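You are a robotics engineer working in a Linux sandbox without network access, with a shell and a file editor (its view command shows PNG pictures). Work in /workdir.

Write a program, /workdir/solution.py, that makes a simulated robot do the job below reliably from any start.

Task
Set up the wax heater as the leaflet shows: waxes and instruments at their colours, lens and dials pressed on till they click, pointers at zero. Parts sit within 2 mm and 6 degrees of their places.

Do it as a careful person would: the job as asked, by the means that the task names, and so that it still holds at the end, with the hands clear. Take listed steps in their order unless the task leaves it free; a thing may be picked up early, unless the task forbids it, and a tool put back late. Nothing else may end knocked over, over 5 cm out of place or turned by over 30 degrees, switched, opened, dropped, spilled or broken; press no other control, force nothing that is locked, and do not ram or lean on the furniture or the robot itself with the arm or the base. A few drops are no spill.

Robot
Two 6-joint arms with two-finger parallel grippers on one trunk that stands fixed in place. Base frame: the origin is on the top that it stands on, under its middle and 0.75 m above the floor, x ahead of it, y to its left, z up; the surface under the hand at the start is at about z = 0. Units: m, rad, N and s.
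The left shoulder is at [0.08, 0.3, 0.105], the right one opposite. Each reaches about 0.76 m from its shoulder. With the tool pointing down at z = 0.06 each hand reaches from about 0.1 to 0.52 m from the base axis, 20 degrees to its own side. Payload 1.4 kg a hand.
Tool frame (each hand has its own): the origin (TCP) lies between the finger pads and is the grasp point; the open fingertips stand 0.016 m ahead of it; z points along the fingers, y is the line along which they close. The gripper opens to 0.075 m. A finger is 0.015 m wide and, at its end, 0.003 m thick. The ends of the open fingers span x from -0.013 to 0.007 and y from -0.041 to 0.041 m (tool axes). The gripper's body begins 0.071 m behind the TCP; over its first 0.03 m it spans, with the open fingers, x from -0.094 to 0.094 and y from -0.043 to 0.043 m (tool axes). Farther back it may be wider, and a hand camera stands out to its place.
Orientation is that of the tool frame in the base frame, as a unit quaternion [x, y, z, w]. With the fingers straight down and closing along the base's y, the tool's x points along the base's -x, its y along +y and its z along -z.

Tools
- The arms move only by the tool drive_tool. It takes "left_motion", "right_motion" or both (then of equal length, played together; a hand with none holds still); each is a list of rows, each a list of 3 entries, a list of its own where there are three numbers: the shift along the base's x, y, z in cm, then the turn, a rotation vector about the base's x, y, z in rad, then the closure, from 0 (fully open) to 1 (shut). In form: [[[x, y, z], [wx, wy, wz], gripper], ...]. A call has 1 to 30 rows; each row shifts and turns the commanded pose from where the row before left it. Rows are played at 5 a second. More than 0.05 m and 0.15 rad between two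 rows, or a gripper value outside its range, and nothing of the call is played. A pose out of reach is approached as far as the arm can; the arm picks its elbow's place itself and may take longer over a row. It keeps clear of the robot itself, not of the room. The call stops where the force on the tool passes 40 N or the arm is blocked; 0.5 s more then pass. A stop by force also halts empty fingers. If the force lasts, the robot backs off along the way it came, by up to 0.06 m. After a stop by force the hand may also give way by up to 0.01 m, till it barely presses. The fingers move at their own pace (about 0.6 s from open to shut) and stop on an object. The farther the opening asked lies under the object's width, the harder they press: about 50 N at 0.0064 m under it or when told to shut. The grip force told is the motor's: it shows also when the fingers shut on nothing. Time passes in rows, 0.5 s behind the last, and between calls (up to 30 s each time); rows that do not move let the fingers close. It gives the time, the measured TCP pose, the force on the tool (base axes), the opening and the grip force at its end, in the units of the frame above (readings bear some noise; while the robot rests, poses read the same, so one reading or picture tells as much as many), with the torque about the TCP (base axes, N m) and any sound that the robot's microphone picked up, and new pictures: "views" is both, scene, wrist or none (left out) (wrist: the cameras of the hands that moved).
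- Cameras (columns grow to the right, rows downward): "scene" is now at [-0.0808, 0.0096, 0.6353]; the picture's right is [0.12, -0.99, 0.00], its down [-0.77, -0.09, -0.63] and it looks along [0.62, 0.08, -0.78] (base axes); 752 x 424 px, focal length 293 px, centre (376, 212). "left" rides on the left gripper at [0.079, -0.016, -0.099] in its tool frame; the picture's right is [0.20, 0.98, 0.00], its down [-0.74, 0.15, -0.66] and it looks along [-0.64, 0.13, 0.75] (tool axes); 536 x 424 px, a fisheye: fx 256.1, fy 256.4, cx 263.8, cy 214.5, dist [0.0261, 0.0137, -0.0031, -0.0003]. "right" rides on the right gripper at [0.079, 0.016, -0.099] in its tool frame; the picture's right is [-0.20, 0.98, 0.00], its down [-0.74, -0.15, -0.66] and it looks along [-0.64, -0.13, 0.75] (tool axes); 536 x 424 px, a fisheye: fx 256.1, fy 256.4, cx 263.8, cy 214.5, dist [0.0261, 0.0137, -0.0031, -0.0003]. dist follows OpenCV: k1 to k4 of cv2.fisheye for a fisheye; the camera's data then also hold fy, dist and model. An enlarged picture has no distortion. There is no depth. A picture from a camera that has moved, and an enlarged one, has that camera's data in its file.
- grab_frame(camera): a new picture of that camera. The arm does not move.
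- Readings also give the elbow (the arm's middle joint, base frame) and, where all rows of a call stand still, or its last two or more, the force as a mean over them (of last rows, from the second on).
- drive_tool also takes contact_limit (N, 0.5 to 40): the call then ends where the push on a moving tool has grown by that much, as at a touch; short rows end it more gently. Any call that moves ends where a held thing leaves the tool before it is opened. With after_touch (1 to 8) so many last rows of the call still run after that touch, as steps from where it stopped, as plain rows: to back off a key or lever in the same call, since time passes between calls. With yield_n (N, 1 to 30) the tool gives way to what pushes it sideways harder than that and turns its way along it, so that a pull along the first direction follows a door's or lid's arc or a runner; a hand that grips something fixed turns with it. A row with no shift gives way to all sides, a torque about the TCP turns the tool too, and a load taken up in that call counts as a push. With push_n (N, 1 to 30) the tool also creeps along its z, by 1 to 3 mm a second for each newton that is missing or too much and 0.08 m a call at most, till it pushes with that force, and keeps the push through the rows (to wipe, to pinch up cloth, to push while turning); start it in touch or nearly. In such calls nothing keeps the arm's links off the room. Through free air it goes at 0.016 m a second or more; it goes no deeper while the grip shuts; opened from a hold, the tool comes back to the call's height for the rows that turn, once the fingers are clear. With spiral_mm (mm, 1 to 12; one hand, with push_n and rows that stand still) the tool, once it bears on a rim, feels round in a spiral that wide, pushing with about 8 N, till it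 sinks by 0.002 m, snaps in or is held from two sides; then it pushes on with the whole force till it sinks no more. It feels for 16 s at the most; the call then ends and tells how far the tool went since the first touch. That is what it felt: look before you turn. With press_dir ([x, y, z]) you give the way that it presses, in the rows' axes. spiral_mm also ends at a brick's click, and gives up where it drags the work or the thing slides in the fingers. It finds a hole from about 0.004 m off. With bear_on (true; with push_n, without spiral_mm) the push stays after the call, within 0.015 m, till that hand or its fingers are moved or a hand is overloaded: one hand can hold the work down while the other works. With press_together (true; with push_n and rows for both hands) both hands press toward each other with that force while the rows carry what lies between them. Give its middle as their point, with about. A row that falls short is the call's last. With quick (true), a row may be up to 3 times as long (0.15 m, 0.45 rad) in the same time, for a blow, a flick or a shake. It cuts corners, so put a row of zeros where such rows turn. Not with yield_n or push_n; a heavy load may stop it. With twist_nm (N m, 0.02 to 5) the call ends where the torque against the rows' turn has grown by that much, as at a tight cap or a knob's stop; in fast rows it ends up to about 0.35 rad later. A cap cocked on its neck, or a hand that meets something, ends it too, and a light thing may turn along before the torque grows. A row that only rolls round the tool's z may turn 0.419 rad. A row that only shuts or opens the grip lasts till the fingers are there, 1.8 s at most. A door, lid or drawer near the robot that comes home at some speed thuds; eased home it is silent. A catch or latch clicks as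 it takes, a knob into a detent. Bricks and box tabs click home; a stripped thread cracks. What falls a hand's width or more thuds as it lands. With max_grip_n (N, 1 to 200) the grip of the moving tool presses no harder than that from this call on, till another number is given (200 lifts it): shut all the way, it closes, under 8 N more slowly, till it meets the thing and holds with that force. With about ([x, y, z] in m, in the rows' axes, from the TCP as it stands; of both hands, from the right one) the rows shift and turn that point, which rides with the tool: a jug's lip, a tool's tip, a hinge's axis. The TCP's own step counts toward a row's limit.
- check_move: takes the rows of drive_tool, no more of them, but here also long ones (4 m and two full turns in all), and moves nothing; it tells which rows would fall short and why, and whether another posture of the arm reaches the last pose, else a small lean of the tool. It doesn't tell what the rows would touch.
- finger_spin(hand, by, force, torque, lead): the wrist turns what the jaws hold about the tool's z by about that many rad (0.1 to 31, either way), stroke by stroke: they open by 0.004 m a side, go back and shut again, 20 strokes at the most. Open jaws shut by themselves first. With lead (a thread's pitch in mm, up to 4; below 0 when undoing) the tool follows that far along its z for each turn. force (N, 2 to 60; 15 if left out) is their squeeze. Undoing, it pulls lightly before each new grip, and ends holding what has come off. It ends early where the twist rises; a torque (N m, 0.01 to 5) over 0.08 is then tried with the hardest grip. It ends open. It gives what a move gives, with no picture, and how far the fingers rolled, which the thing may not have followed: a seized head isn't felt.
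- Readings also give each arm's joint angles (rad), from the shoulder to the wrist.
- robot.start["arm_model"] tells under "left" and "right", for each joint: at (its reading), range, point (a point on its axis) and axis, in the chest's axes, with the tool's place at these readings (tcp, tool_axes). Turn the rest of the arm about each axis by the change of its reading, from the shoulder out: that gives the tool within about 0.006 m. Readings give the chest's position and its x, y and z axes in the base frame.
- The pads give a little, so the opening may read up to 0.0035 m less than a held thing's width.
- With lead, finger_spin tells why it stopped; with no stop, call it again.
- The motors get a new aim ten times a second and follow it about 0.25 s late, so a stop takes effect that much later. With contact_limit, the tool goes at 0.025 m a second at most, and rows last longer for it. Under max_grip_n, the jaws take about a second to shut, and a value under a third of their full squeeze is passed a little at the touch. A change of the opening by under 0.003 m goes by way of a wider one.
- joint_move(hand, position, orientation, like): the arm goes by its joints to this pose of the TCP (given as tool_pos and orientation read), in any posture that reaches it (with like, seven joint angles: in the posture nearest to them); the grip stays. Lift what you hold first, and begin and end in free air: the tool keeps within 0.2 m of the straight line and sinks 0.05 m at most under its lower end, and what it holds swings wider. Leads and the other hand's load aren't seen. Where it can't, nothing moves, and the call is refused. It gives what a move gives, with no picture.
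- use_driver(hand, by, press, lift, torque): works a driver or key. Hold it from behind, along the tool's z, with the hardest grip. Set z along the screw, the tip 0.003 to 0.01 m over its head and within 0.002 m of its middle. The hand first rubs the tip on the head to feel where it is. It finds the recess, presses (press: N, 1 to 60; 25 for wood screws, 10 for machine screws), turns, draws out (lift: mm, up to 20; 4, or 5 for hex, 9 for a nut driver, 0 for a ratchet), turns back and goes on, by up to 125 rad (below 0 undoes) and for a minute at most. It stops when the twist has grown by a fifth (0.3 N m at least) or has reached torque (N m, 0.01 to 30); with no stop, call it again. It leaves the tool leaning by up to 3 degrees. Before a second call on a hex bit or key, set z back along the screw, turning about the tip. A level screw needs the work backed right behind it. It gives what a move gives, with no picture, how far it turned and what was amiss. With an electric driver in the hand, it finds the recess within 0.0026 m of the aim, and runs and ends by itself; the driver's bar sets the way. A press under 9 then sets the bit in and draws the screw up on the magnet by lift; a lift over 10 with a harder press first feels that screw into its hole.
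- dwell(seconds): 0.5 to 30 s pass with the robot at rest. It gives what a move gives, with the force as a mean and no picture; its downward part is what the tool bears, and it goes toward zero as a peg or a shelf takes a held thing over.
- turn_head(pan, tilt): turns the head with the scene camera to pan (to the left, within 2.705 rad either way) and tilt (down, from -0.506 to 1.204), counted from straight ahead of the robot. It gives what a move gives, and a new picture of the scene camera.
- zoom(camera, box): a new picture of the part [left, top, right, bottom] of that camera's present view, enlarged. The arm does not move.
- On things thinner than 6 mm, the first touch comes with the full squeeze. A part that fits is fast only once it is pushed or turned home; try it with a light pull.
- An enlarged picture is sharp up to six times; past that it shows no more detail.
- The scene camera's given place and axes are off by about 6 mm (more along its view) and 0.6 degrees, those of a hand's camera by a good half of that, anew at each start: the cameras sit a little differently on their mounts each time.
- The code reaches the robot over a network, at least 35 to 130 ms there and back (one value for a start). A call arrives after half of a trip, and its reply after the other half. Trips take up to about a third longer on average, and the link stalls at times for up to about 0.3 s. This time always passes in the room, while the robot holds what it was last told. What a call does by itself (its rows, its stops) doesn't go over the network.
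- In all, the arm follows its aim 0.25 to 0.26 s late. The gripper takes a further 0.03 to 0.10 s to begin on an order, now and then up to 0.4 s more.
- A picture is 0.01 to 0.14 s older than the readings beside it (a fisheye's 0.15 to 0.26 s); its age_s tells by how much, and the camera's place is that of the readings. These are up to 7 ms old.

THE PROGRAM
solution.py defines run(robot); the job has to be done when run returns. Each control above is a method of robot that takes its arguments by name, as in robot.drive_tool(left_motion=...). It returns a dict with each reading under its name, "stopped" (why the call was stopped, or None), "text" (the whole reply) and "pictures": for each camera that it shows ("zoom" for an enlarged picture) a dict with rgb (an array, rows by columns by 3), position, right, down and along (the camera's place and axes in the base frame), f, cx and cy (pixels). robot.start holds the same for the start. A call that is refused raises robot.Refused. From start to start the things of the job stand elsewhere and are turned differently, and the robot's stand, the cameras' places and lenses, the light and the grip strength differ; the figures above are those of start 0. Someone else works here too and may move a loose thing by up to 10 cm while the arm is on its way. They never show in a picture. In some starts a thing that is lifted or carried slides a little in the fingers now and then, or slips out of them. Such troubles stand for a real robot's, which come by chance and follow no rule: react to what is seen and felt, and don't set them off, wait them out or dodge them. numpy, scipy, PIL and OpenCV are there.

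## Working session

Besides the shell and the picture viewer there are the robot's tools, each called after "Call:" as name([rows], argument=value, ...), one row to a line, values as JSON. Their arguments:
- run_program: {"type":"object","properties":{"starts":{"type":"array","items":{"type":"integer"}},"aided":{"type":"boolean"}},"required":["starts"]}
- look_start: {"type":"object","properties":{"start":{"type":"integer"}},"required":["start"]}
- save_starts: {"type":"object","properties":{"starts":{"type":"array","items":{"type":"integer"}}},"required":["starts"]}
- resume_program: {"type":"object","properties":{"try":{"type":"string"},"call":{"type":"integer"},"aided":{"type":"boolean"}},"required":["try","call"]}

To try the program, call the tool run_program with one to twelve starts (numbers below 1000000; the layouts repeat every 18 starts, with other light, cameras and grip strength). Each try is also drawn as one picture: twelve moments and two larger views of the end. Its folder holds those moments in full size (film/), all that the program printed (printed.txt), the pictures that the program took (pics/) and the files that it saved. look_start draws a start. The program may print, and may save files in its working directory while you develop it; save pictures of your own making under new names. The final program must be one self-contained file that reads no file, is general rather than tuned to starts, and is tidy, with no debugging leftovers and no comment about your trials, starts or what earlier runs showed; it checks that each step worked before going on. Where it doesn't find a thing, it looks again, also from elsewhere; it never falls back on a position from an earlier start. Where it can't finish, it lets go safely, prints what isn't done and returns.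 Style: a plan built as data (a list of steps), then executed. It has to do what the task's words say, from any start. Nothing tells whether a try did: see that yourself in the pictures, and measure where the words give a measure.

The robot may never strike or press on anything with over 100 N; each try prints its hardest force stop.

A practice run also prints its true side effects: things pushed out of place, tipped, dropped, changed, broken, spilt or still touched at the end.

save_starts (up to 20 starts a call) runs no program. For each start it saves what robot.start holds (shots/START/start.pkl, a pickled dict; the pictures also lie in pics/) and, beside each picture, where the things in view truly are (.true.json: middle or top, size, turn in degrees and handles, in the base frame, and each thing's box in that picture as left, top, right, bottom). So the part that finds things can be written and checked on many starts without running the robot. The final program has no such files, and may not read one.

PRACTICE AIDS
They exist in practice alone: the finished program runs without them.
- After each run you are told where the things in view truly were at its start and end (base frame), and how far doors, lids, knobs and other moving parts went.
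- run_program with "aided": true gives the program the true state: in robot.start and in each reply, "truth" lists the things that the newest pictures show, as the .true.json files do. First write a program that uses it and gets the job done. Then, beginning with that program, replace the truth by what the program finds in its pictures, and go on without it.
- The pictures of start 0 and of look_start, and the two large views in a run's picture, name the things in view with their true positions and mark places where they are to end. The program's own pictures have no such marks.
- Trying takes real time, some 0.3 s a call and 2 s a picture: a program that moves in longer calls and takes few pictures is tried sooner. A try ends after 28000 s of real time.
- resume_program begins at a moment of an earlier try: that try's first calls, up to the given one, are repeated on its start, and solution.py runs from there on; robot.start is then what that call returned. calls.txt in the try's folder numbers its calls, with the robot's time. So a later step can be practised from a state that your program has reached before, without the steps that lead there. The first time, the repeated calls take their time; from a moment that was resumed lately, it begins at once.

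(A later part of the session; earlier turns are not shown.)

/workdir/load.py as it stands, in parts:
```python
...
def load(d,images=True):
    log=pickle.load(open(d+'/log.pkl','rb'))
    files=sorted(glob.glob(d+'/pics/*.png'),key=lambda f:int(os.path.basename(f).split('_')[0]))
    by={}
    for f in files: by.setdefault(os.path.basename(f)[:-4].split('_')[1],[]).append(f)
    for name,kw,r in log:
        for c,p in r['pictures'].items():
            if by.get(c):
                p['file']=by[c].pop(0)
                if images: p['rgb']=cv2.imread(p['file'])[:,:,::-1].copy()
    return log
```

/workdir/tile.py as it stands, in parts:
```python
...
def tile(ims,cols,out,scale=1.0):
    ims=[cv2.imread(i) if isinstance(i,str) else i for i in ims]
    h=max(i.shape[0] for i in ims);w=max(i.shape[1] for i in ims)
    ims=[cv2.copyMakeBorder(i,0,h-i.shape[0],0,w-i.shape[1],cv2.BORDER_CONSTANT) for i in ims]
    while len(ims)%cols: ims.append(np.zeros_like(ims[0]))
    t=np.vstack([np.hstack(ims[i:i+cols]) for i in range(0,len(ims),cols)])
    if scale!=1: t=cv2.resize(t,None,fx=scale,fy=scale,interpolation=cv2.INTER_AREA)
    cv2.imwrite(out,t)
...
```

```bash
cd /workdir && cat src/survey.py src/parts.py
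```

```text
# ---------------------------------------------------------------- finding things
SURE = 0.6


def chroma_of(rgb):
    log = np.log(rgb + 4.0)
    return log[..., ::2] - log[..., 1:2]


def has_colour(chroma, colour, most=0.4):
    """Where no other known colour is clearly nearer than this one."""
    def apart(c, values):
        return np.hypot(values[..., 0] - c[0], values[..., 1] - c[1]) / (0.6 + np.hypot(*c))

    chroma = np.maximum(chroma, -1.7)
    own = apart(CHROMA[colour], chroma)
    like = own < most
    like[like] = own[like] <= np.min([apart(c, chroma[like]) for c in (*CHROMA.values(), TABLE_CHROMA * 1.4, (0, 0))], 0) + 0.04
    return like


def heater_body(pose):
    return Solid(pose @ Pose(Z * DECK / 2), HEATER_HALF)


class Chart:
    """A view redrawn as a map of a level square, for finding patches of colour."""
    CELL = 0.002

    def __init__(self, view, level, centre=(0.36, 0.0), half=(0.38, 0.9)):
        self.view, self.level = view, level
        x, y = (np.arange(c - h, c + h, self.CELL) for c, h in zip(centre, half))
        self.points = np.dstack([*np.meshgrid(x, y, indexing='ij'), np.full((len(x), len(y)), level + 0.012)])
        self.px = view.project(self.points)
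        self.free = view.shows(self.points, self.px)
        self.rgb = sample(view.blurred(1 if view.f[0] < 3000 * np.linalg.norm(view.p - [*centre, 0]) else 4), self.px)
        self.chroma = chroma_of(self.rgb) - view.cast
        usual = cv2.medianBlur(self.rgb.astype(np.uint8), 51)
        self.change = np.log(self.rgb + 8) - np.log(usual + 8.0)

    def cover(self, solids, grow=2):
        """Takes what these solids hide out of the search."""
        mask = self.view.blank()
        for solid in solids:
            self.view.paint(mask, solid.corners(), grow)
        self.free &= sample(mask, self.px) == 0

    def keep_off(self, solids):
        for solid in solids:
            self.free &= solid.distance(self.points) > 0.025

    def patch(self, colour):
        """How much each cell looks like that colour."""
        if colour == 'steel':
            like = np.tanh(np.linalg.norm(self.change, axis=2) / 0.2) ** 2
        elif colour == 'dark':
            like = (self.change.mean(2) < -0.4) & (np.linalg.norm(self.chroma, axis=2) < 0.4)
        else:
            like = has_colour(self.chroma, colour)
        return (like * self.free).astype(np.float32)

    def spots(self, colour, size, least, most):
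        """The middles of the strongest patches of that colour and size."""
        heap = cv2.GaussianBlur(self.patch(colour), (0, 0), 0.4 * size / self.CELL)
        heap -= 0.5 * cv2.GaussianBlur(heap, (0, 0), 0.8 * size / self.CELL)
        found = []
        while len(found) < most and heap.max() > 0.7 * least:
            i, j = np.unravel_index(heap.argmax(), heap.shape)
            found.append(self.points[i, j])
            cv2.circle(heap, (int(j), int(i)), int(1.1 * size / self.CELL), 0, -1)
        return found

    def block(self, mask, half, border):
        """The pose of the rectangle that mask fills best while leaving a border around it empty."""
        best, size = (-1, None), mask.shape[::-1]
        inner, outer = ((2 * np.round(np.add(half, b)[::-1] / self.CELL) + 1).astype(int) for b in (0, border))
        for angle in range(-12, 13, 2):
            M = cv2.getRotationMatrix2D((size[0] / 2, size[1] / 2), -angle, 1)
            turned = cv2.warpAffine(mask.astype(np.float32), M, size)
            full, all_round = (cv2.boxFilter(turned, -1, tuple(k), normalize=False, borderType=cv2.BORDER_CONSTANT) for k in (inner, outer))
            _, score, _, at = cv2.minMaxLoc(1.6 * full - 0.6 * all_round)
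            j, i = cv2.invertAffineTransform(M) @ [*at, 1]
            best = max(best, (score, Pose(self.points[0, 0] * [1, 1, 0] + np.array([i, j, 0]) * self.CELL, rot(Z * np.radians(angle)))), key=lambda b: b[0])
        return best[1]


def pointed(view, pose):
    """The dial's pose, turned about its axis to where the picture shows its pointer."""
    a = np.radians(np.arange(0, 360, 4))
    line = np.linspace(0.003, 0.0095, 6)[:, None, None] * np.column_stack([-np.sin(a), np.cos(a), 0 * a]) + Z * DIAL.height
    light = np.sort(sample(view.blurred(1), view.project(pose @ line)).mean(2), 0)[1:4].mean(0)
    return Pose(pose.p, pose.R @ rot(Z * a[np.argmax(light + np.roll(light, 1) + np.roll(light, -1))]))


def ringed(view, pose):
    """The stand's pose, turned over or round as far as the colours of its rings in the picture call for."""
    def doubt(turned):
        rings = [turned @ circle((x, 0, RING_TOP), 0.0075, 12, 0)[:, :3] for x in RING_X]
        facing = unit(view.p - turned.p) @ turned.up
        shown = [has_colour(chroma_of(sample(view.blurred(1), view.project(ring)[None])[0]) - view.cast, colour, 0.6)[view.shows(ring, view.project(ring))]
                 for ring, colour in zip(rings, HANDLES)]
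        return 0 if facing < 0.25 else np.clip(0.25 * len(np.concatenate(shown)) - np.concatenate(shown).sum(), -36, 1)

    middle = Pose(Z * 0.014)
    return min((pose @ middle.moved(Z * 0, axis * np.pi) @ middle.inv for axis in (Z * 0, Z, X, Y)), key=doubt)


def is_wrong_end(fit):
    """Whether the fitted lens shows its dark socket where its bright dome should be, or the other way round."""
    view, pose = fit.view, fit.pose
    facing = unit(view.p - pose.p) @ pose.up
    inner, outer = (np.median(sample(view.blurred(1), view.project(pose @ circle(Z * 0.0115 * (facing > 0), r, 16, 0)[:, :3])[None])[0, :, 0])
                    for r in (0.003, 0.0066))
    return abs(facing) > 0.35 and (inner < 0.82 * outer) == (facing > 0)


def fit_part(view, kind, poses, reach, info, screens=(), keep=1):
    """The best fit of a part near any of these poses."""
    fit = Fit(view, kind.shape, screens).near(poses, reach, info, keep)
    if kind is DIAL:
        turned = copy.copy(fit).run(pointed(view, fit.pose), info, 5)
        fit = max(fit, turned, key=lambda f: f.score)
    if kind is LENS and is_wrong_end(fit):
        fit = fit.near([fit.pose @ Pose(Z * LENS.height, rot(X * np.pi))], 0.002, info)
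    return fit.run(ringed(view, fit.pose), info, 3) if kind is STAND else fit


def steeliness(fit):
    """How much the fitted pot looks like steel: grey, with light and shade, in its mouth and where it mirrors the ceiling."""
    view, pose = fit.view, fit.pose
    side = np.vstack([circle(Z * z, 0.018, 24, 0)[:, :3] for z in (0.008, 0.019, 0.03)])
    disc = np.vstack([circle(Z * 0, r, n, 0)[:, :3] for r, n in ((0.005, 6), (0.011, 12))])
    points, to_eye = pose @ np.vstack([side, disc, disc + Z * POT.height]), unit(view.p - pose @ POT.middle)
    normals = np.vstack([side * [1, 1, 0] / 0.018, 0 * disc - Z, 0 * disc + Z]) @ pose.R.T
    is_grey = (2 * (normals @ to_eye) * normals[:, 2] - to_eye[2] > 0.1) | (np.arange(len(points)) >= len(side))
    used = is_grey & (normals @ to_eye > 0.25) & view.shows(points, view.project(points))
    for screen in fit.screens:
        used &= ~screen.hides(points, view.p)
    if used.sum() < 3:
        return 0.4
    rgb = sample(view.blurred(1), view.project(points[used])[None])[0]
    dark, light = np.percentile(rgb.mean(1) + 1, (10, 90))
    return float((np.linalg.norm(chroma_of(rgb) - view.cast - STEEL_CHROMA, axis=1) < 0.07).mean() * min(1, np.log(light / dark) / 0.2))


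def purity(fit, kind):
    """The share of the fitted part's inside that has the part's colour."""
    if kind is POT:
        return steeliness(fit)
    view = fit.view
    _, u, n, tones = fit.lay(fit.pose)
    marked = (tones == fit.tones[MARKED]).all(1)
    if not marked.any() or kind is LENS and is_wrong_end(fit):
        return 0.3 * marked.any()
    at = (u + n * 0.002 * fit.scale(fit.pose.p))[marked]
    inside = sample(view.blurred(1), at[None])[0]
    chroma = chroma_of(inside) - view.cast
    if kind.colour == 'dark':
        return float(((inside.mean(1) < 0.55 * np.percentile(view.rgb[::8, ::8], 80)) & (np.linalg.norm(chroma, axis=1) < 0.45)).mean())
    return float(has_colour(chroma, kind.colour, 0.6).mean())


def fit_resting(view, kind, poses, reach, room, screens, doubt, keep=1):
    """The best fit of a part that lies about; one that may well lie flat is taken to. doubt is that of the view's height."""
    fit = fit_part(view, kind, poses, reach, spread((0.03, 0.03, doubt + 0.001), 0.1), screens, keep)
    R, middle = kind.settled(fit.pose.R), fit.pose @ kind.middle
    under = room.level(middle if room.level(middle) > MAT else kind.seen_resting(view.p, middle, R, MAT) @ kind.middle)
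    prior = kind.seen_resting(view.p, middle, R, under)
    start = prior.moved(middle - prior @ kind.middle)
    level = copy.copy(fit).run(start, spread((0.03, 0.03, doubt), (0.012, 0.012, 0.2)), max(5.0, 0.002 * fit.scale(middle)), prior)
    lowest = min(room.level(p) for p in circle(prior @ kind.middle, 0.002 + 2 * doubt, 6, 0)[:, :3])
    is_uneven = under > MAT or any(room.level(p) > lowest for p in prior @ (kind.hull[::2] * 1.2))
    fit.score -= 0.04 if is_uneven else 0.2
    fit = max(fit, level, key=lambda f: f.score)
    fit.is_level = fit is level
    fit.under = under if fit.is_level else min((room.level(p) for p in fit.pose @ kind.hull[::2]))
    lying, overturned = {'pot': (0.9, 0.75), 'lid': (0.75, 0.75), 'plug': (1, 1), 'lens': (0.9, 1)}.get(kind.name, (1, 0.75))
    fit.score = min(fit.score, fit.cover + 0.15) if kind is POT else fit.score
    fit.score *= 1 if fit.pose.up[2] > 0.5 else lying if fit.pose.up[2] > -0.5 else overturned
    fit.score *= min(1.0, 0.3 + purity(fit, kind)) * min(1.0, 0.25 + fit.seen)
    return fit


def find_at(view, kind, point, room, screens, upright, doubt):
    """The best fit of a part that rests where the view shows point."""
    poses = [kind.seen_resting(view.p, point, R, room.level(point)) for R in kind.attitudes(upright)]
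    reach = 0.03 if kind.height > 0.1 or kind is STAND else 0.024 if kind is POT else 0.008
    return fit_resting(view, kind, poses, reach, room, screens, doubt, 2)


def find_parts(chart, wanted, room, screens, doubt):
    """Looks for so many parts of each kind, standing and lying."""
    found = []
    for kind in (k for k in STOCK if wanted.get(k)):
        spots = chart.spots(kind.colour, kind.blot, 0.2, 3 * wanted[kind] + (6 if kind.colour in ('dark', 'steel') else 1))
        for upright in (True, False):
            sure = [p for p in found if p.kind is kind and p.score > SURE and kind not in PLUGS + [LENS, STAND]]
            if len(sure) < wanted[kind]:
                fits = [find_at(chart.view, kind, point, room, screens, upright, doubt) for point in spots]
                parts = [Part(kind, f.pose, f.score) for f in fits if f.score > 0.5]
                found += [p for p in parts if sum(g.kind is kind and np.linalg.norm(g.middle - p.middle) < 0.012 for g in room.ghosts) < 2]
                found = distinct(found, wanted, chart.view.p)
        chart.cover([s for p in found if p.kind is kind and p.score > SURE for s in p.solids()], 3)
    return found


def distinct(parts, wanted, eye, known=()):
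    """The known parts and the best of these finds that neither stand in one another's place nor hide behind one another."""
    kept = list(known)
    for part in sorted(parts, key=lambda p: -p.score - 0.15 * (p.kind is STAND)):
        sight = part.middle + np.linspace(-0.02, 0.06, 41)[:, None] * unit(eye - part.middle)
        clash = any(s.distance(sight).min() < 0 for other in kept for s in other.solids() if other.kind not in INSTRUMENTS)
        clash |= any(s.distance(other.middle) < 0.003 for other in kept for s in part.solids())
        if not clash and sum(p.kind is part.kind for p in kept) < wanted.get(part.kind, 0):
            kept.append(part)
    return kept


def find_loose(view, room, wanted, known, doubt, centre, half, on_deck):
    """The wanted parts that a view shows on the table and, if asked, on the heater's deck; known: solids that are accounted for."""
    body, fitted = heater_body(room.heater), room.fitted(room.heater)
    chart = Chart(view, 0.004, centre, half)
    chart.cover([body] + fitted + BASES + BASE_PLATES + room.leaflet[:1] + known)
    chart.keep_off(room.sides)
    found = find_parts(chart, wanted, room, [body] + fitted, doubt)
    if on_deck and np.all(np.abs(room.heater.p[:2] - centre) < np.add(half, 0.05)):
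        chart = Chart(view, DECK, room.heater.p[:2], (0.14, 0.14))
        chart.cover(fitted + known + [s for part in found if part.score > SURE for s in part.solids()])
        chart.free &= body.distance(chart.points) < 0.016
        found += find_parts(chart, wanted, room, fitted, doubt)
    return [part for part in distinct(found, wanted, view.p) if part.score > 0.55]


def refind_heater(view, room, reach):
    """The heater, within reach of where it was."""
    turns = (0, -0.15, 0.15, -0.3, 0.3, -0.45, 0.45)[:7 if reach > 0.05 else 1]
    fit = Fit(view, room.heater_shape()).near([room.heater.moved(Z * 0, Z * a) for a in turns], reach, spread(0.015, 0.08), 3)
    wider = copy.copy(fit).run(fit.pose if reach > 0.03 else room.heater, spread(0.02, 0.08), 0.04 * view.f[0])
    return max(fit, wider, key=lambda f: f.score)


def find_heater(view):
    """The heater, from pairs of its coloured wells or bars."""
    chart = Chart(view, DECK - 0.012)
    spots = [(x, p) for x, colour in zip(WELL_X, WAXES) for size in (0.03, 0.008) for p in chart.spots(colour, size, 0.2, 4)]
    poses = []
    for xa, a in spots:
        for xb, b in spots:
            if xb - xa > 0.1 and abs(np.linalg.norm(b - a) - (xb - xa)) < 0.008:
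                R = rot(Z * np.arctan2(b[1] - a[1], b[0] - a[0]))
                poses += [Pose(a - R @ [xa, y, DECK], R) for y in (WELL_Y, -0.0285)]
    return Fit(view, HeaterShape()).near(poses, 0.008, spread(0.015, 0.04), 3) if poses else None


PLATE = Marks([segment((*a, 0.002), (*b, 0.002), 0.002, MARKED) for a, b in (
    ((-0.035, 0.025), (-0.035, -0.023)), ((-0.029, -0.03), (0.029, -0.03)), ((0.035, -0.023), (0.035, 0.025)))], [DARK_TONE])


def true_eye(view, heater):
    """The scene camera's place, set right by the arms' base plates and by the heater standing flat."""
    given = Pose(view.p, view.R)
    sightings = [(given, spread(0.007, 0.011)), heater.sighting(flat(heater.pose), spread((1, 1, 0.001), (0.008, 0.008, 1)))]
    for hand, s in SIDE.items():
        end = Pose(foot(hand) - s * Y * 0.07, rot(Z * np.pi * (s < 0)))
        plate = Fit(view, PLATE).near([end], 0.025, spread(0.01, 0.01))
        if plate.score > 0.6:
            sightings.append(plate.sighting(end, spread(0.0005, 0.1)))
    step = np.linalg.solve(sum(info for _, info in sightings), sum(info @ eye.minus(given) for eye, info in sightings))
    return given.moved(step[:3], step[3:])


def find_furniture(chart, table):
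    """The two square mats, and the leaflet as a leaning board with its prop."""
    light = chart.rgb.mean(2) / np.median(chart.rgb.mean(2)[table])
    neutral = (np.linalg.norm(chart.chroma - (-0.015, 0.03), axis=2) < 0.11) & chart.free
    on_table = spread((0.02, 0.02, 1e-4), (1e-3, 1e-3, 0.05))
    grey, mats = neutral & (light > 0.4) & (light < 0.92), []
    for _ in range(2):
        pose = Fit(chart.view, MatShape()).near([chart.block(grey, (0.13, 0.13), 0.02)], 0.012, on_table).pose
        mats.append(Solid(flat(pose), (0.13, 0.13, MAT)))
        neutral &= mats[-1].distance(chart.points) > 0.015
        grey &= neutral
    edge = Marks([segment((0, 0.21, 0.001), (0, -0.21, 0.001), 0.005, 0), segment((0, -0.21, 0), (0.035, -0.21, 0.1), 0.004, 0),
                  segment((0.035, 0.21, 0.1), (0, 0.21, 0), 0.004, 0)], [[-2, 0, 6, 0, 1]])
    pose = chart.block(neutral & (chart.points[..., 0] > 0.42), (0.06, 0.215), 0.03)
    poses = [pose @ Pose((x, 0, 0), rot(Z * a)) for x in (-0.06, -0.1) for a in np.radians((-3, -1.5, 0, 1.5, 3))]
    pose = Fit(chart.view, edge).near(poses, 0.03, on_table, 2).pose
    board = pose @ Pose(Z * 0, rot(Y * 0.33)) @ Pose((0.006, 0, 0.15))
    return mats, [Solid(board, (0.008, 0.213, 0.155)), Solid(pose @ Pose((0.16, 0, 0)), (0.06, 0.21, 0.28))]


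def table_cast(view, centre, half, solids=()):
    """A camera's colour cast, from the table top that it sees in that rectangle beside these solids."""
    chart = Chart(view, -0.012, centre, half)
    chart.cover(solids, 8)
    bare = chart.free & (chart.rgb.max(2) < 245) & (chart.rgb.mean(2) > 25)
    return view.cast + (np.median(chart.chroma[bare], 0) - TABLE_CHROMA if bare.sum() > 100 else 0)


def find_sides(chart, table):
    """Blocks that stand for the next table on the left and for the wall on the right."""
    table = cv2.morphologyEx(table.astype(np.uint8), cv2.MORPH_OPEN, np.ones((7, 7))) > 0
    rows = [i for i in range(0, len(table), 4) if table[i].any()]
    sides = []
    for s, height in ((1, 0.05), (-1, 1.0)):
        ends = chart.view.on_level(np.array([chart.px[i][table[i]][::-s][0] for i in rows]), 0.0)
        sides.append(Solid(Pose(Y * s * (np.percentile(s * ends[:, 1], 80) + 0.5)), (2, 0.5, height)))
    return sides


def chart_room(view, room, arms):
    """Finds what the scene camera's view shows of the heater and the furniture; tells whether the heater is there."""
    view.cast = table_cast(view, (0.17, 0), (0.07, 0.25))
    if room.eye is None:
        heater = find_heater(view)
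        if heater is None or heater.score < 0.45:
            return False
        room.eye = true_eye(view, heater)
        room.heater = flat(room.eye @ Pose(view.p, view.R).inv @ heater.pose)
    view.p, view.R = room.eye.p, room.eye.R
    if room.sides:
        heater = max((refind_heater(view, room, reach) for reach in (0.008, 0.12)), key=lambda f: f.score)
        if heater.score < 0.4:
            return False
        if np.linalg.norm(heater.pose.minus(room.heater) * [1, 1, 0, 0, 0, 0.1]) > 0.004:
            room.heater = flat(heater.pose)
    chart = Chart(view, 0.004)
    chart.cover([heater_body(room.heater)] + room.fitted(room.heater) + BASES + BASE_PLATES + arms)
    table = (np.linalg.norm(chart.chroma - TABLE_CHROMA, axis=2) < 0.08) & chart.free
    room.sides = room.sides or find_sides(chart, table)
    chart.keep_off(room.sides)
    room.mats, room.leaflet = find_furniture(chart, table)
    return True


# ---------------------------------------------------------------- the parts
MAT, WAX_DEPTH = 0.008, 0.008


class Kind:
    """What is known of a kind of part. Its origin is the middle of its underside; sizes are in mm.
    bulk: stacked pieces (from, to, half length[, half width]); blot: the size of its patch of colour;
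    rests: the turns about y, in degrees, in which it can lie."""

    def __init__(self, name, colour, shape, bulk, blot, rests, whole=None):
        self.name, self.colour, self.shape, self.whole = name, colour, shape, whole or shape
        self.blot, self.rests = blot / 1000, rests
        self.pieces = [Solid(Pose(Z * (a + b) / 2000), np.array([r[0], r[-1], (b - a) / 2]) / 1000, len(r) == 1)
                       for a, b, *r in bulk]
        self.hull = np.vstack([piece.corners() for piece in self.pieces])
        self.height = self.hull[:, 2].max()
        self.middle = Z * self.height * (0.65 if name == 'lid' else 0.5)
        self.radius = np.linalg.norm(self.hull - self.middle, axis=1).max()
        self.is_round = self.pieces[0].is_round

    def solids(self, pose):
        return [Solid(pose @ piece.pose, piece.half, piece.is_round) for piece in self.pieces]

    def resting(self, point, R, level):
        """The pose with these axes whose middle is over point and that just touches the level."""
        return Pose([*(point - R @ self.middle)[:2], level - (self.hull @ R[2]).min()], R)

    def seen_resting(self, eye, point, R, level):
        """The same, with its middle on the line from an eye through point."""
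        height = (self.resting(point, R, level) @ self.middle)[2]
        return self.resting(eye + (point - eye) * (height - eye[2]) / (point[2] - eye[2]), R, level)

    def settled(self, R):
        """The axes nearest to R in which the part lies flat."""
        ups = [np.array([np.sin(a), 0, np.cos(a)]) for a in np.radians(self.rests)]
        if self.is_round:
            ups = [rot(Z * np.arctan2(R[2, 1], R[2, 0])) @ up for up in ups]
        else:
            ups += [Y, -Y]
        up = R @ max(ups, key=lambda up: up @ R[2])
        return rot(np.cross(up, Z) / np.sinc(np.arccos(min(up[2], 1)) / np.pi)) @ R

    def attitudes(self, upright):
        """The ways in which it may stand, upright or nearly so, or else lie."""
        turns = [rot(Z * a) for a in np.arange(12 if self.is_round else 24) * np.pi / (6 if self.is_round else 12)]
        if not self.is_round:
            return turns if upright else [R @ rot(np.array(v) * np.pi / 2) for v in (X, Y, -Y, 2 * X) for R in turns]
        if upright:
            return [np.eye(3)] + [R @ rot(Y * 0.36) @ R.T for R in turns[::2] if self.name != 'instrument']
        if self.name == 'instrument':
            turns += [R @ rot(Z * np.pi / 12) for R in turns]
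        return [R @ rot(Y * np.radians(a)) for a in self.rests[1:] for R in turns[:1 if a == 180 else None]]


def instrument(colour, is_whole):
    """Its outline: the whole of it, or the part of the handle that shows above a holder."""
    low, steel = (MARKED, PLAIN) if is_whole else (SKIP, SKIP)
    return Turned([(0, 0, SKIP, 0), (3.5, 0, low, 0), (4.5, 1, low, 0), (4.5, 26, MARKED, 0), (4.5, 71.5, MARKED, 0), (2.7, 78, MARKED, 0),
                   (1.2, 78.01, steel, 0), (1.2, 90, SKIP, 0), (1.4, 106.2, steel, 0), (1.2, 107.1, steel, 0), (0, 107.1, SKIP, 0)],
                  hue_tone(CHROMA[colour], 3 if is_whole else 0.8), 0.0008)


POT = Kind('pot', 'steel', Turned([(0, 0, PLAIN, 0), (16.5, 0, PLAIN, 0), (18, 1.6, CREASE, 0), (18, 38, PLAIN, 2), (16.45, 38, CREASE, 2),
                                   (15.5, 37, SKIP, 1), (15.5, 2, SKIP, 0), (0, 2, SKIP, 0)]), [(0, 38, 18)], 30, (0, 90, 180))
PLUGS = [Kind('plug', c, Turned([(0, 0, MARKED, 0), (12, 0, MARKED, 1), (13.5, 1.5, MARKED, 1), (13.5, 24.5, MARKED, 1),
                                 (12, 26, MARKED, 1), (0, 26, SKIP, 0)], hue_tone(CHROMA[c])), [(0, 26, 13.5)], 24, (0, 90)) for c in WAXES]
LID = Kind('lid', 'dark', LidShape(), [(0, 6, 15.1), (6, 8.5, 19.5), (8.5, 23, 7.5)], 14, (0, 129, 180))
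LENS = Kind('lens', 'amber', Turned([(0, 6, SKIP, 0), (4.7, 6, SKIP, 0), (4.7, 1.1, PLAIN, 1), (5.8, 0, CREASE, 2), (7.83, 0, MARKED, 1)]
                                    + [(7.83 * np.cos(a), 9.6 + 4.2 * np.sin(a), MARKED, 0) for a in np.linspace(0, np.pi / 2, 7)],
                                    hue_tone(CHROMA['amber'], 5), 0.0007, 0.0002), [(0, 11.5, 8), (11.5, 14, 3)], 14, (0, 90, 157, 180))
DIAL = Kind('dial', 'dark', DialShape(), [(0, 16, 13)], 22, (0, 90, 180))
STAND = Kind('stand', 'dark', StandShape(), [(0, 30, 54, 11)], 30, (0, 90, 180, 270))
INSTRUMENTS = [Kind('instrument', c, instrument(c, False), [(0, 108, 4.5)], 10, (0, 90), instrument(c, True)) for c in HANDLES]
STOCK = {STAND: 1, **{k: 1 for k in PLUGS + INSTRUMENTS}, LENS: 1, DIAL: 2, LID: 4, POT: 4}


class Part:
    """A loose part. is_surveyed: whether the head's camera was the last to see it; is_checked: whether a hand's camera
    has seen it close up; failures: moves that did not lift it."""

    def __init__(self, kind, pose, score=1.0):
        self.kind, self.pose, self.score = kind, pose, score
        self.is_surveyed, self.is_checked, self.failures = False, False, []

    @property
    def middle(self):
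        return self.pose @ self.kind.middle

    def solids(self):
        return self.kind.solids(self.pose)
```

```bash
cd /workdir && cat tile.py | head -20; D=runs/036_start159/pics; ls $D | awk -F_ '$1+0>=430 && $1+0<=520' | grep png | tr '\n' ' '; python3 - <<'E'
calls=[l.split() for l in open('/workdir/runs/036_start159/calls.txt') if l[0].isdigit()]
n=0
for c in calls:
    if c[-1] in('zoom','turn_head'):
        n+=1
        if 540<=int(c[0])<=770: print(f'{c[0]}->{n}',end=' ')
print(n)
E
```

```text
import sys,cv2,numpy as np
def tile(ims,cols,out,scale=1.0):
    ims=[cv2.imread(i) if isinstance(i,str) else i for i in ims]
    h=max(i.shape[0] for i in ims);w=max(i.shape[1] for i in ims)
    ims=[cv2.copyMakeBorder(i,0,h-i.shape[0],0,w-i.shape[1],cv2.BORDER_CONSTANT) for i in ims]
    while len(ims)%cols: ims.append(np.zeros_like(ims[0]))
    t=np.vstack([np.hstack(ims[i:i+cols]) for i in range(0,len(ims),cols)])
    if scale!=1: t=cv2.resize(t,None,fx=scale,fy=scale,interpolation=cv2.INTER_AREA)
    cv2.imwrite(out,t)
if __name__=='__main__':
    tile(sys.argv[3:],int(sys.argv[1]),'/tmp/t.png',float(sys.argv[2]))
432_zoom.png 433_zoom.png 435_zoom.png 445_zoom.png 446_zoom.png 453_zoom.png 466_zoom.png 467_zoom.png 469_zoom.png 477_zoom.png 478_zoom.png 483_zoom.png 490_zoom.png 491_zoom.png 493_scene.png 494_zoom.png 495_zoom.png 496_zoom.png 497_zoom.png 498_zoom.png 499_zoom.png 501_zoom.png 502_zoom.png 504_scene.png 505_zoom.png 506_zoom.png 507_zoom.png 508_zoom.png 509_zoom.png 510_zoom.png 512_zoom.png 519_zoom.png 547->166 548->167 551->168 558->169 559->170 561->171 571->172 572->173 575->174 582->175 583->176 586->177 592->178 593->179 594->180 595->181 596->182 597->183 598->184 602->185 606->186 611->187 614->188 619->189 621->190 623->191 624->192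 625->193 626->194 627->195 628->196 629->197 631->198 632->199 633->200 634->201 635->202 636->203 637->204 638->205 639->206 640->207 641->208 642->209 644->210 645->211 647->212 651->213 656->214 659->215 661->216 664->217 668->218 671->219 675->220 677->221 680->222 683->223 688->224 690->225 692->226 693->227 694->228 695->229 696->230 697->231 698->232 700->233 701->234 702->235 703->236 704->237 705->238 706->239 707->240 708->241 709->242 710->243 711->244 713->245 714->246 716->247 720->248 725->249 728->250 731->251 733->252 736->253 740->254 744->255 748->256 751->257 754->258 756->259 759->260 761->261 764->262 767->263 770->264 584
```

```bash
cd /workdir && cat > sheet.py <<'E'
# sheet.py RUN COLS SCALE calls.. : labelled pictures of these calls -> /tmp/t.png
import sys,glob,cv2,numpy as np
from tile import tile
ims=[]
for c in sys.argv[4:]:
    f=glob.glob('/workdir/runs/%s/pics/%03d_*.png'%(sys.argv[1],int(c)))[0]
    im=cv2.imread(f); im=cv2.resize(im,(536,536*im.shape[0]//im.shape[1]))[:536]
    cv2.putText(im,c,(5,40),0,1.4,(0,0,255),3); ims.append(im)
tile(ims,int(sys.argv[2]),'/tmp/t.png',float(sys.argv[3]))
E
python3 sheet.py 036_start159 5 0.55 571 575 582 583 586 592 602 606 611 614 619 621 631 644 645 647 651 656 659 661 664 668 671 675 677; cat runs/036_start159/pics/586_zoom.json | head -c 700
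```

```text
Traceback (most recent call last):
  File "/workdir/sheet.py", line 6, in <module>
    f=glob.glob('/workdir/runs/%s/pics/%03d_*.png'%(sys.argv[1],int(c)))[0]
      ~~~~~~~~~~~~~~~~~~~~~~~~~~~~~~~~~~~~~~~~~~~~~~~~~~~~~~~~~~~~~~~~~~^^^
IndexError: list index out of range
cat: runs/036_start159/pics/586_zoom.json: No such file or directory
```

View /tmp/t.png

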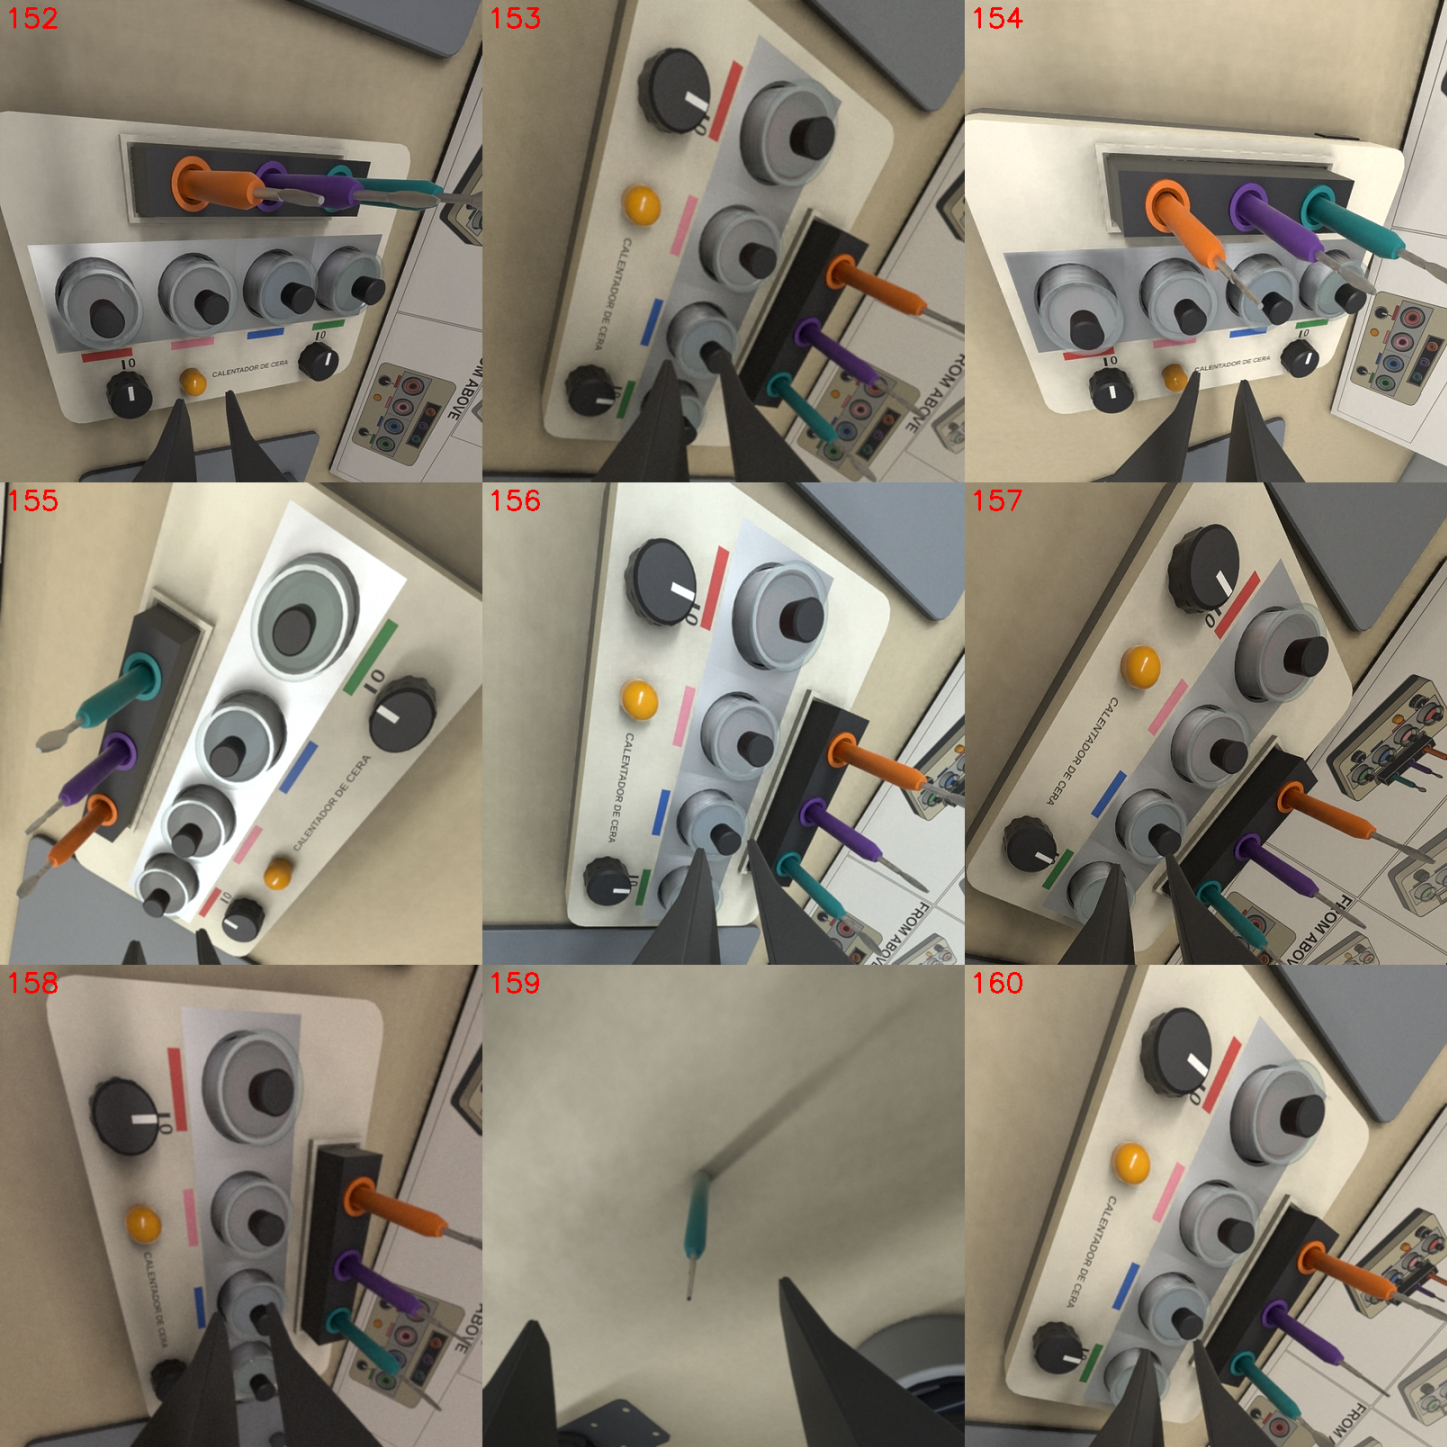

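```bash
cd /workdir && cat > sheet.py <<'E'
# sheet.py RUN COLS SCALE calls.. : labelled pictures of these calls -> /tmp/t.png
import sys,glob,cv2,numpy as np
from tile import tile
def files(run):
    d='/workdir/runs/'+run
    calls=[int(l.split()[0]) for l in open(d+'/calls.txt') if l[0].isdigit() and l.split()[-1] in('zoom','turn_head')]
    fs=sorted((f for f in glob.glob(d+'/pics/*.png') if not f.split('/')[-1].startswith('000')),key=lambda f:int(f.split('/')[-1].split('_')[0]))
    assert len(fs)==len(calls),(len(fs),len(calls))
    return dict(zip(calls,fs))
if __name__=='__main__':
    F=files(sys.argv[1]); ims=[]
    for c in sys.argv[4:]:
        im=cv2.imread(F[int(c)]); im=cv2.resize(im,(536,536*im.shape[0]//im.shape[1]))[:536]
        cv2.putText(im,c,(5,40),0,1.4,(0,0,255),3); ims.append(im)
    tile(ims,int(sys.argv[2]),'/tmp/t.png',float(sys.argv[3]))
E
python3 sheet.py 036_start159 5 0.55 571 575 582 583 586 592 602 606 611 614 619 621 631 644 645 647 651 656 659 661 664 668 671 675 677 && echo ok
```

```text
ok
```

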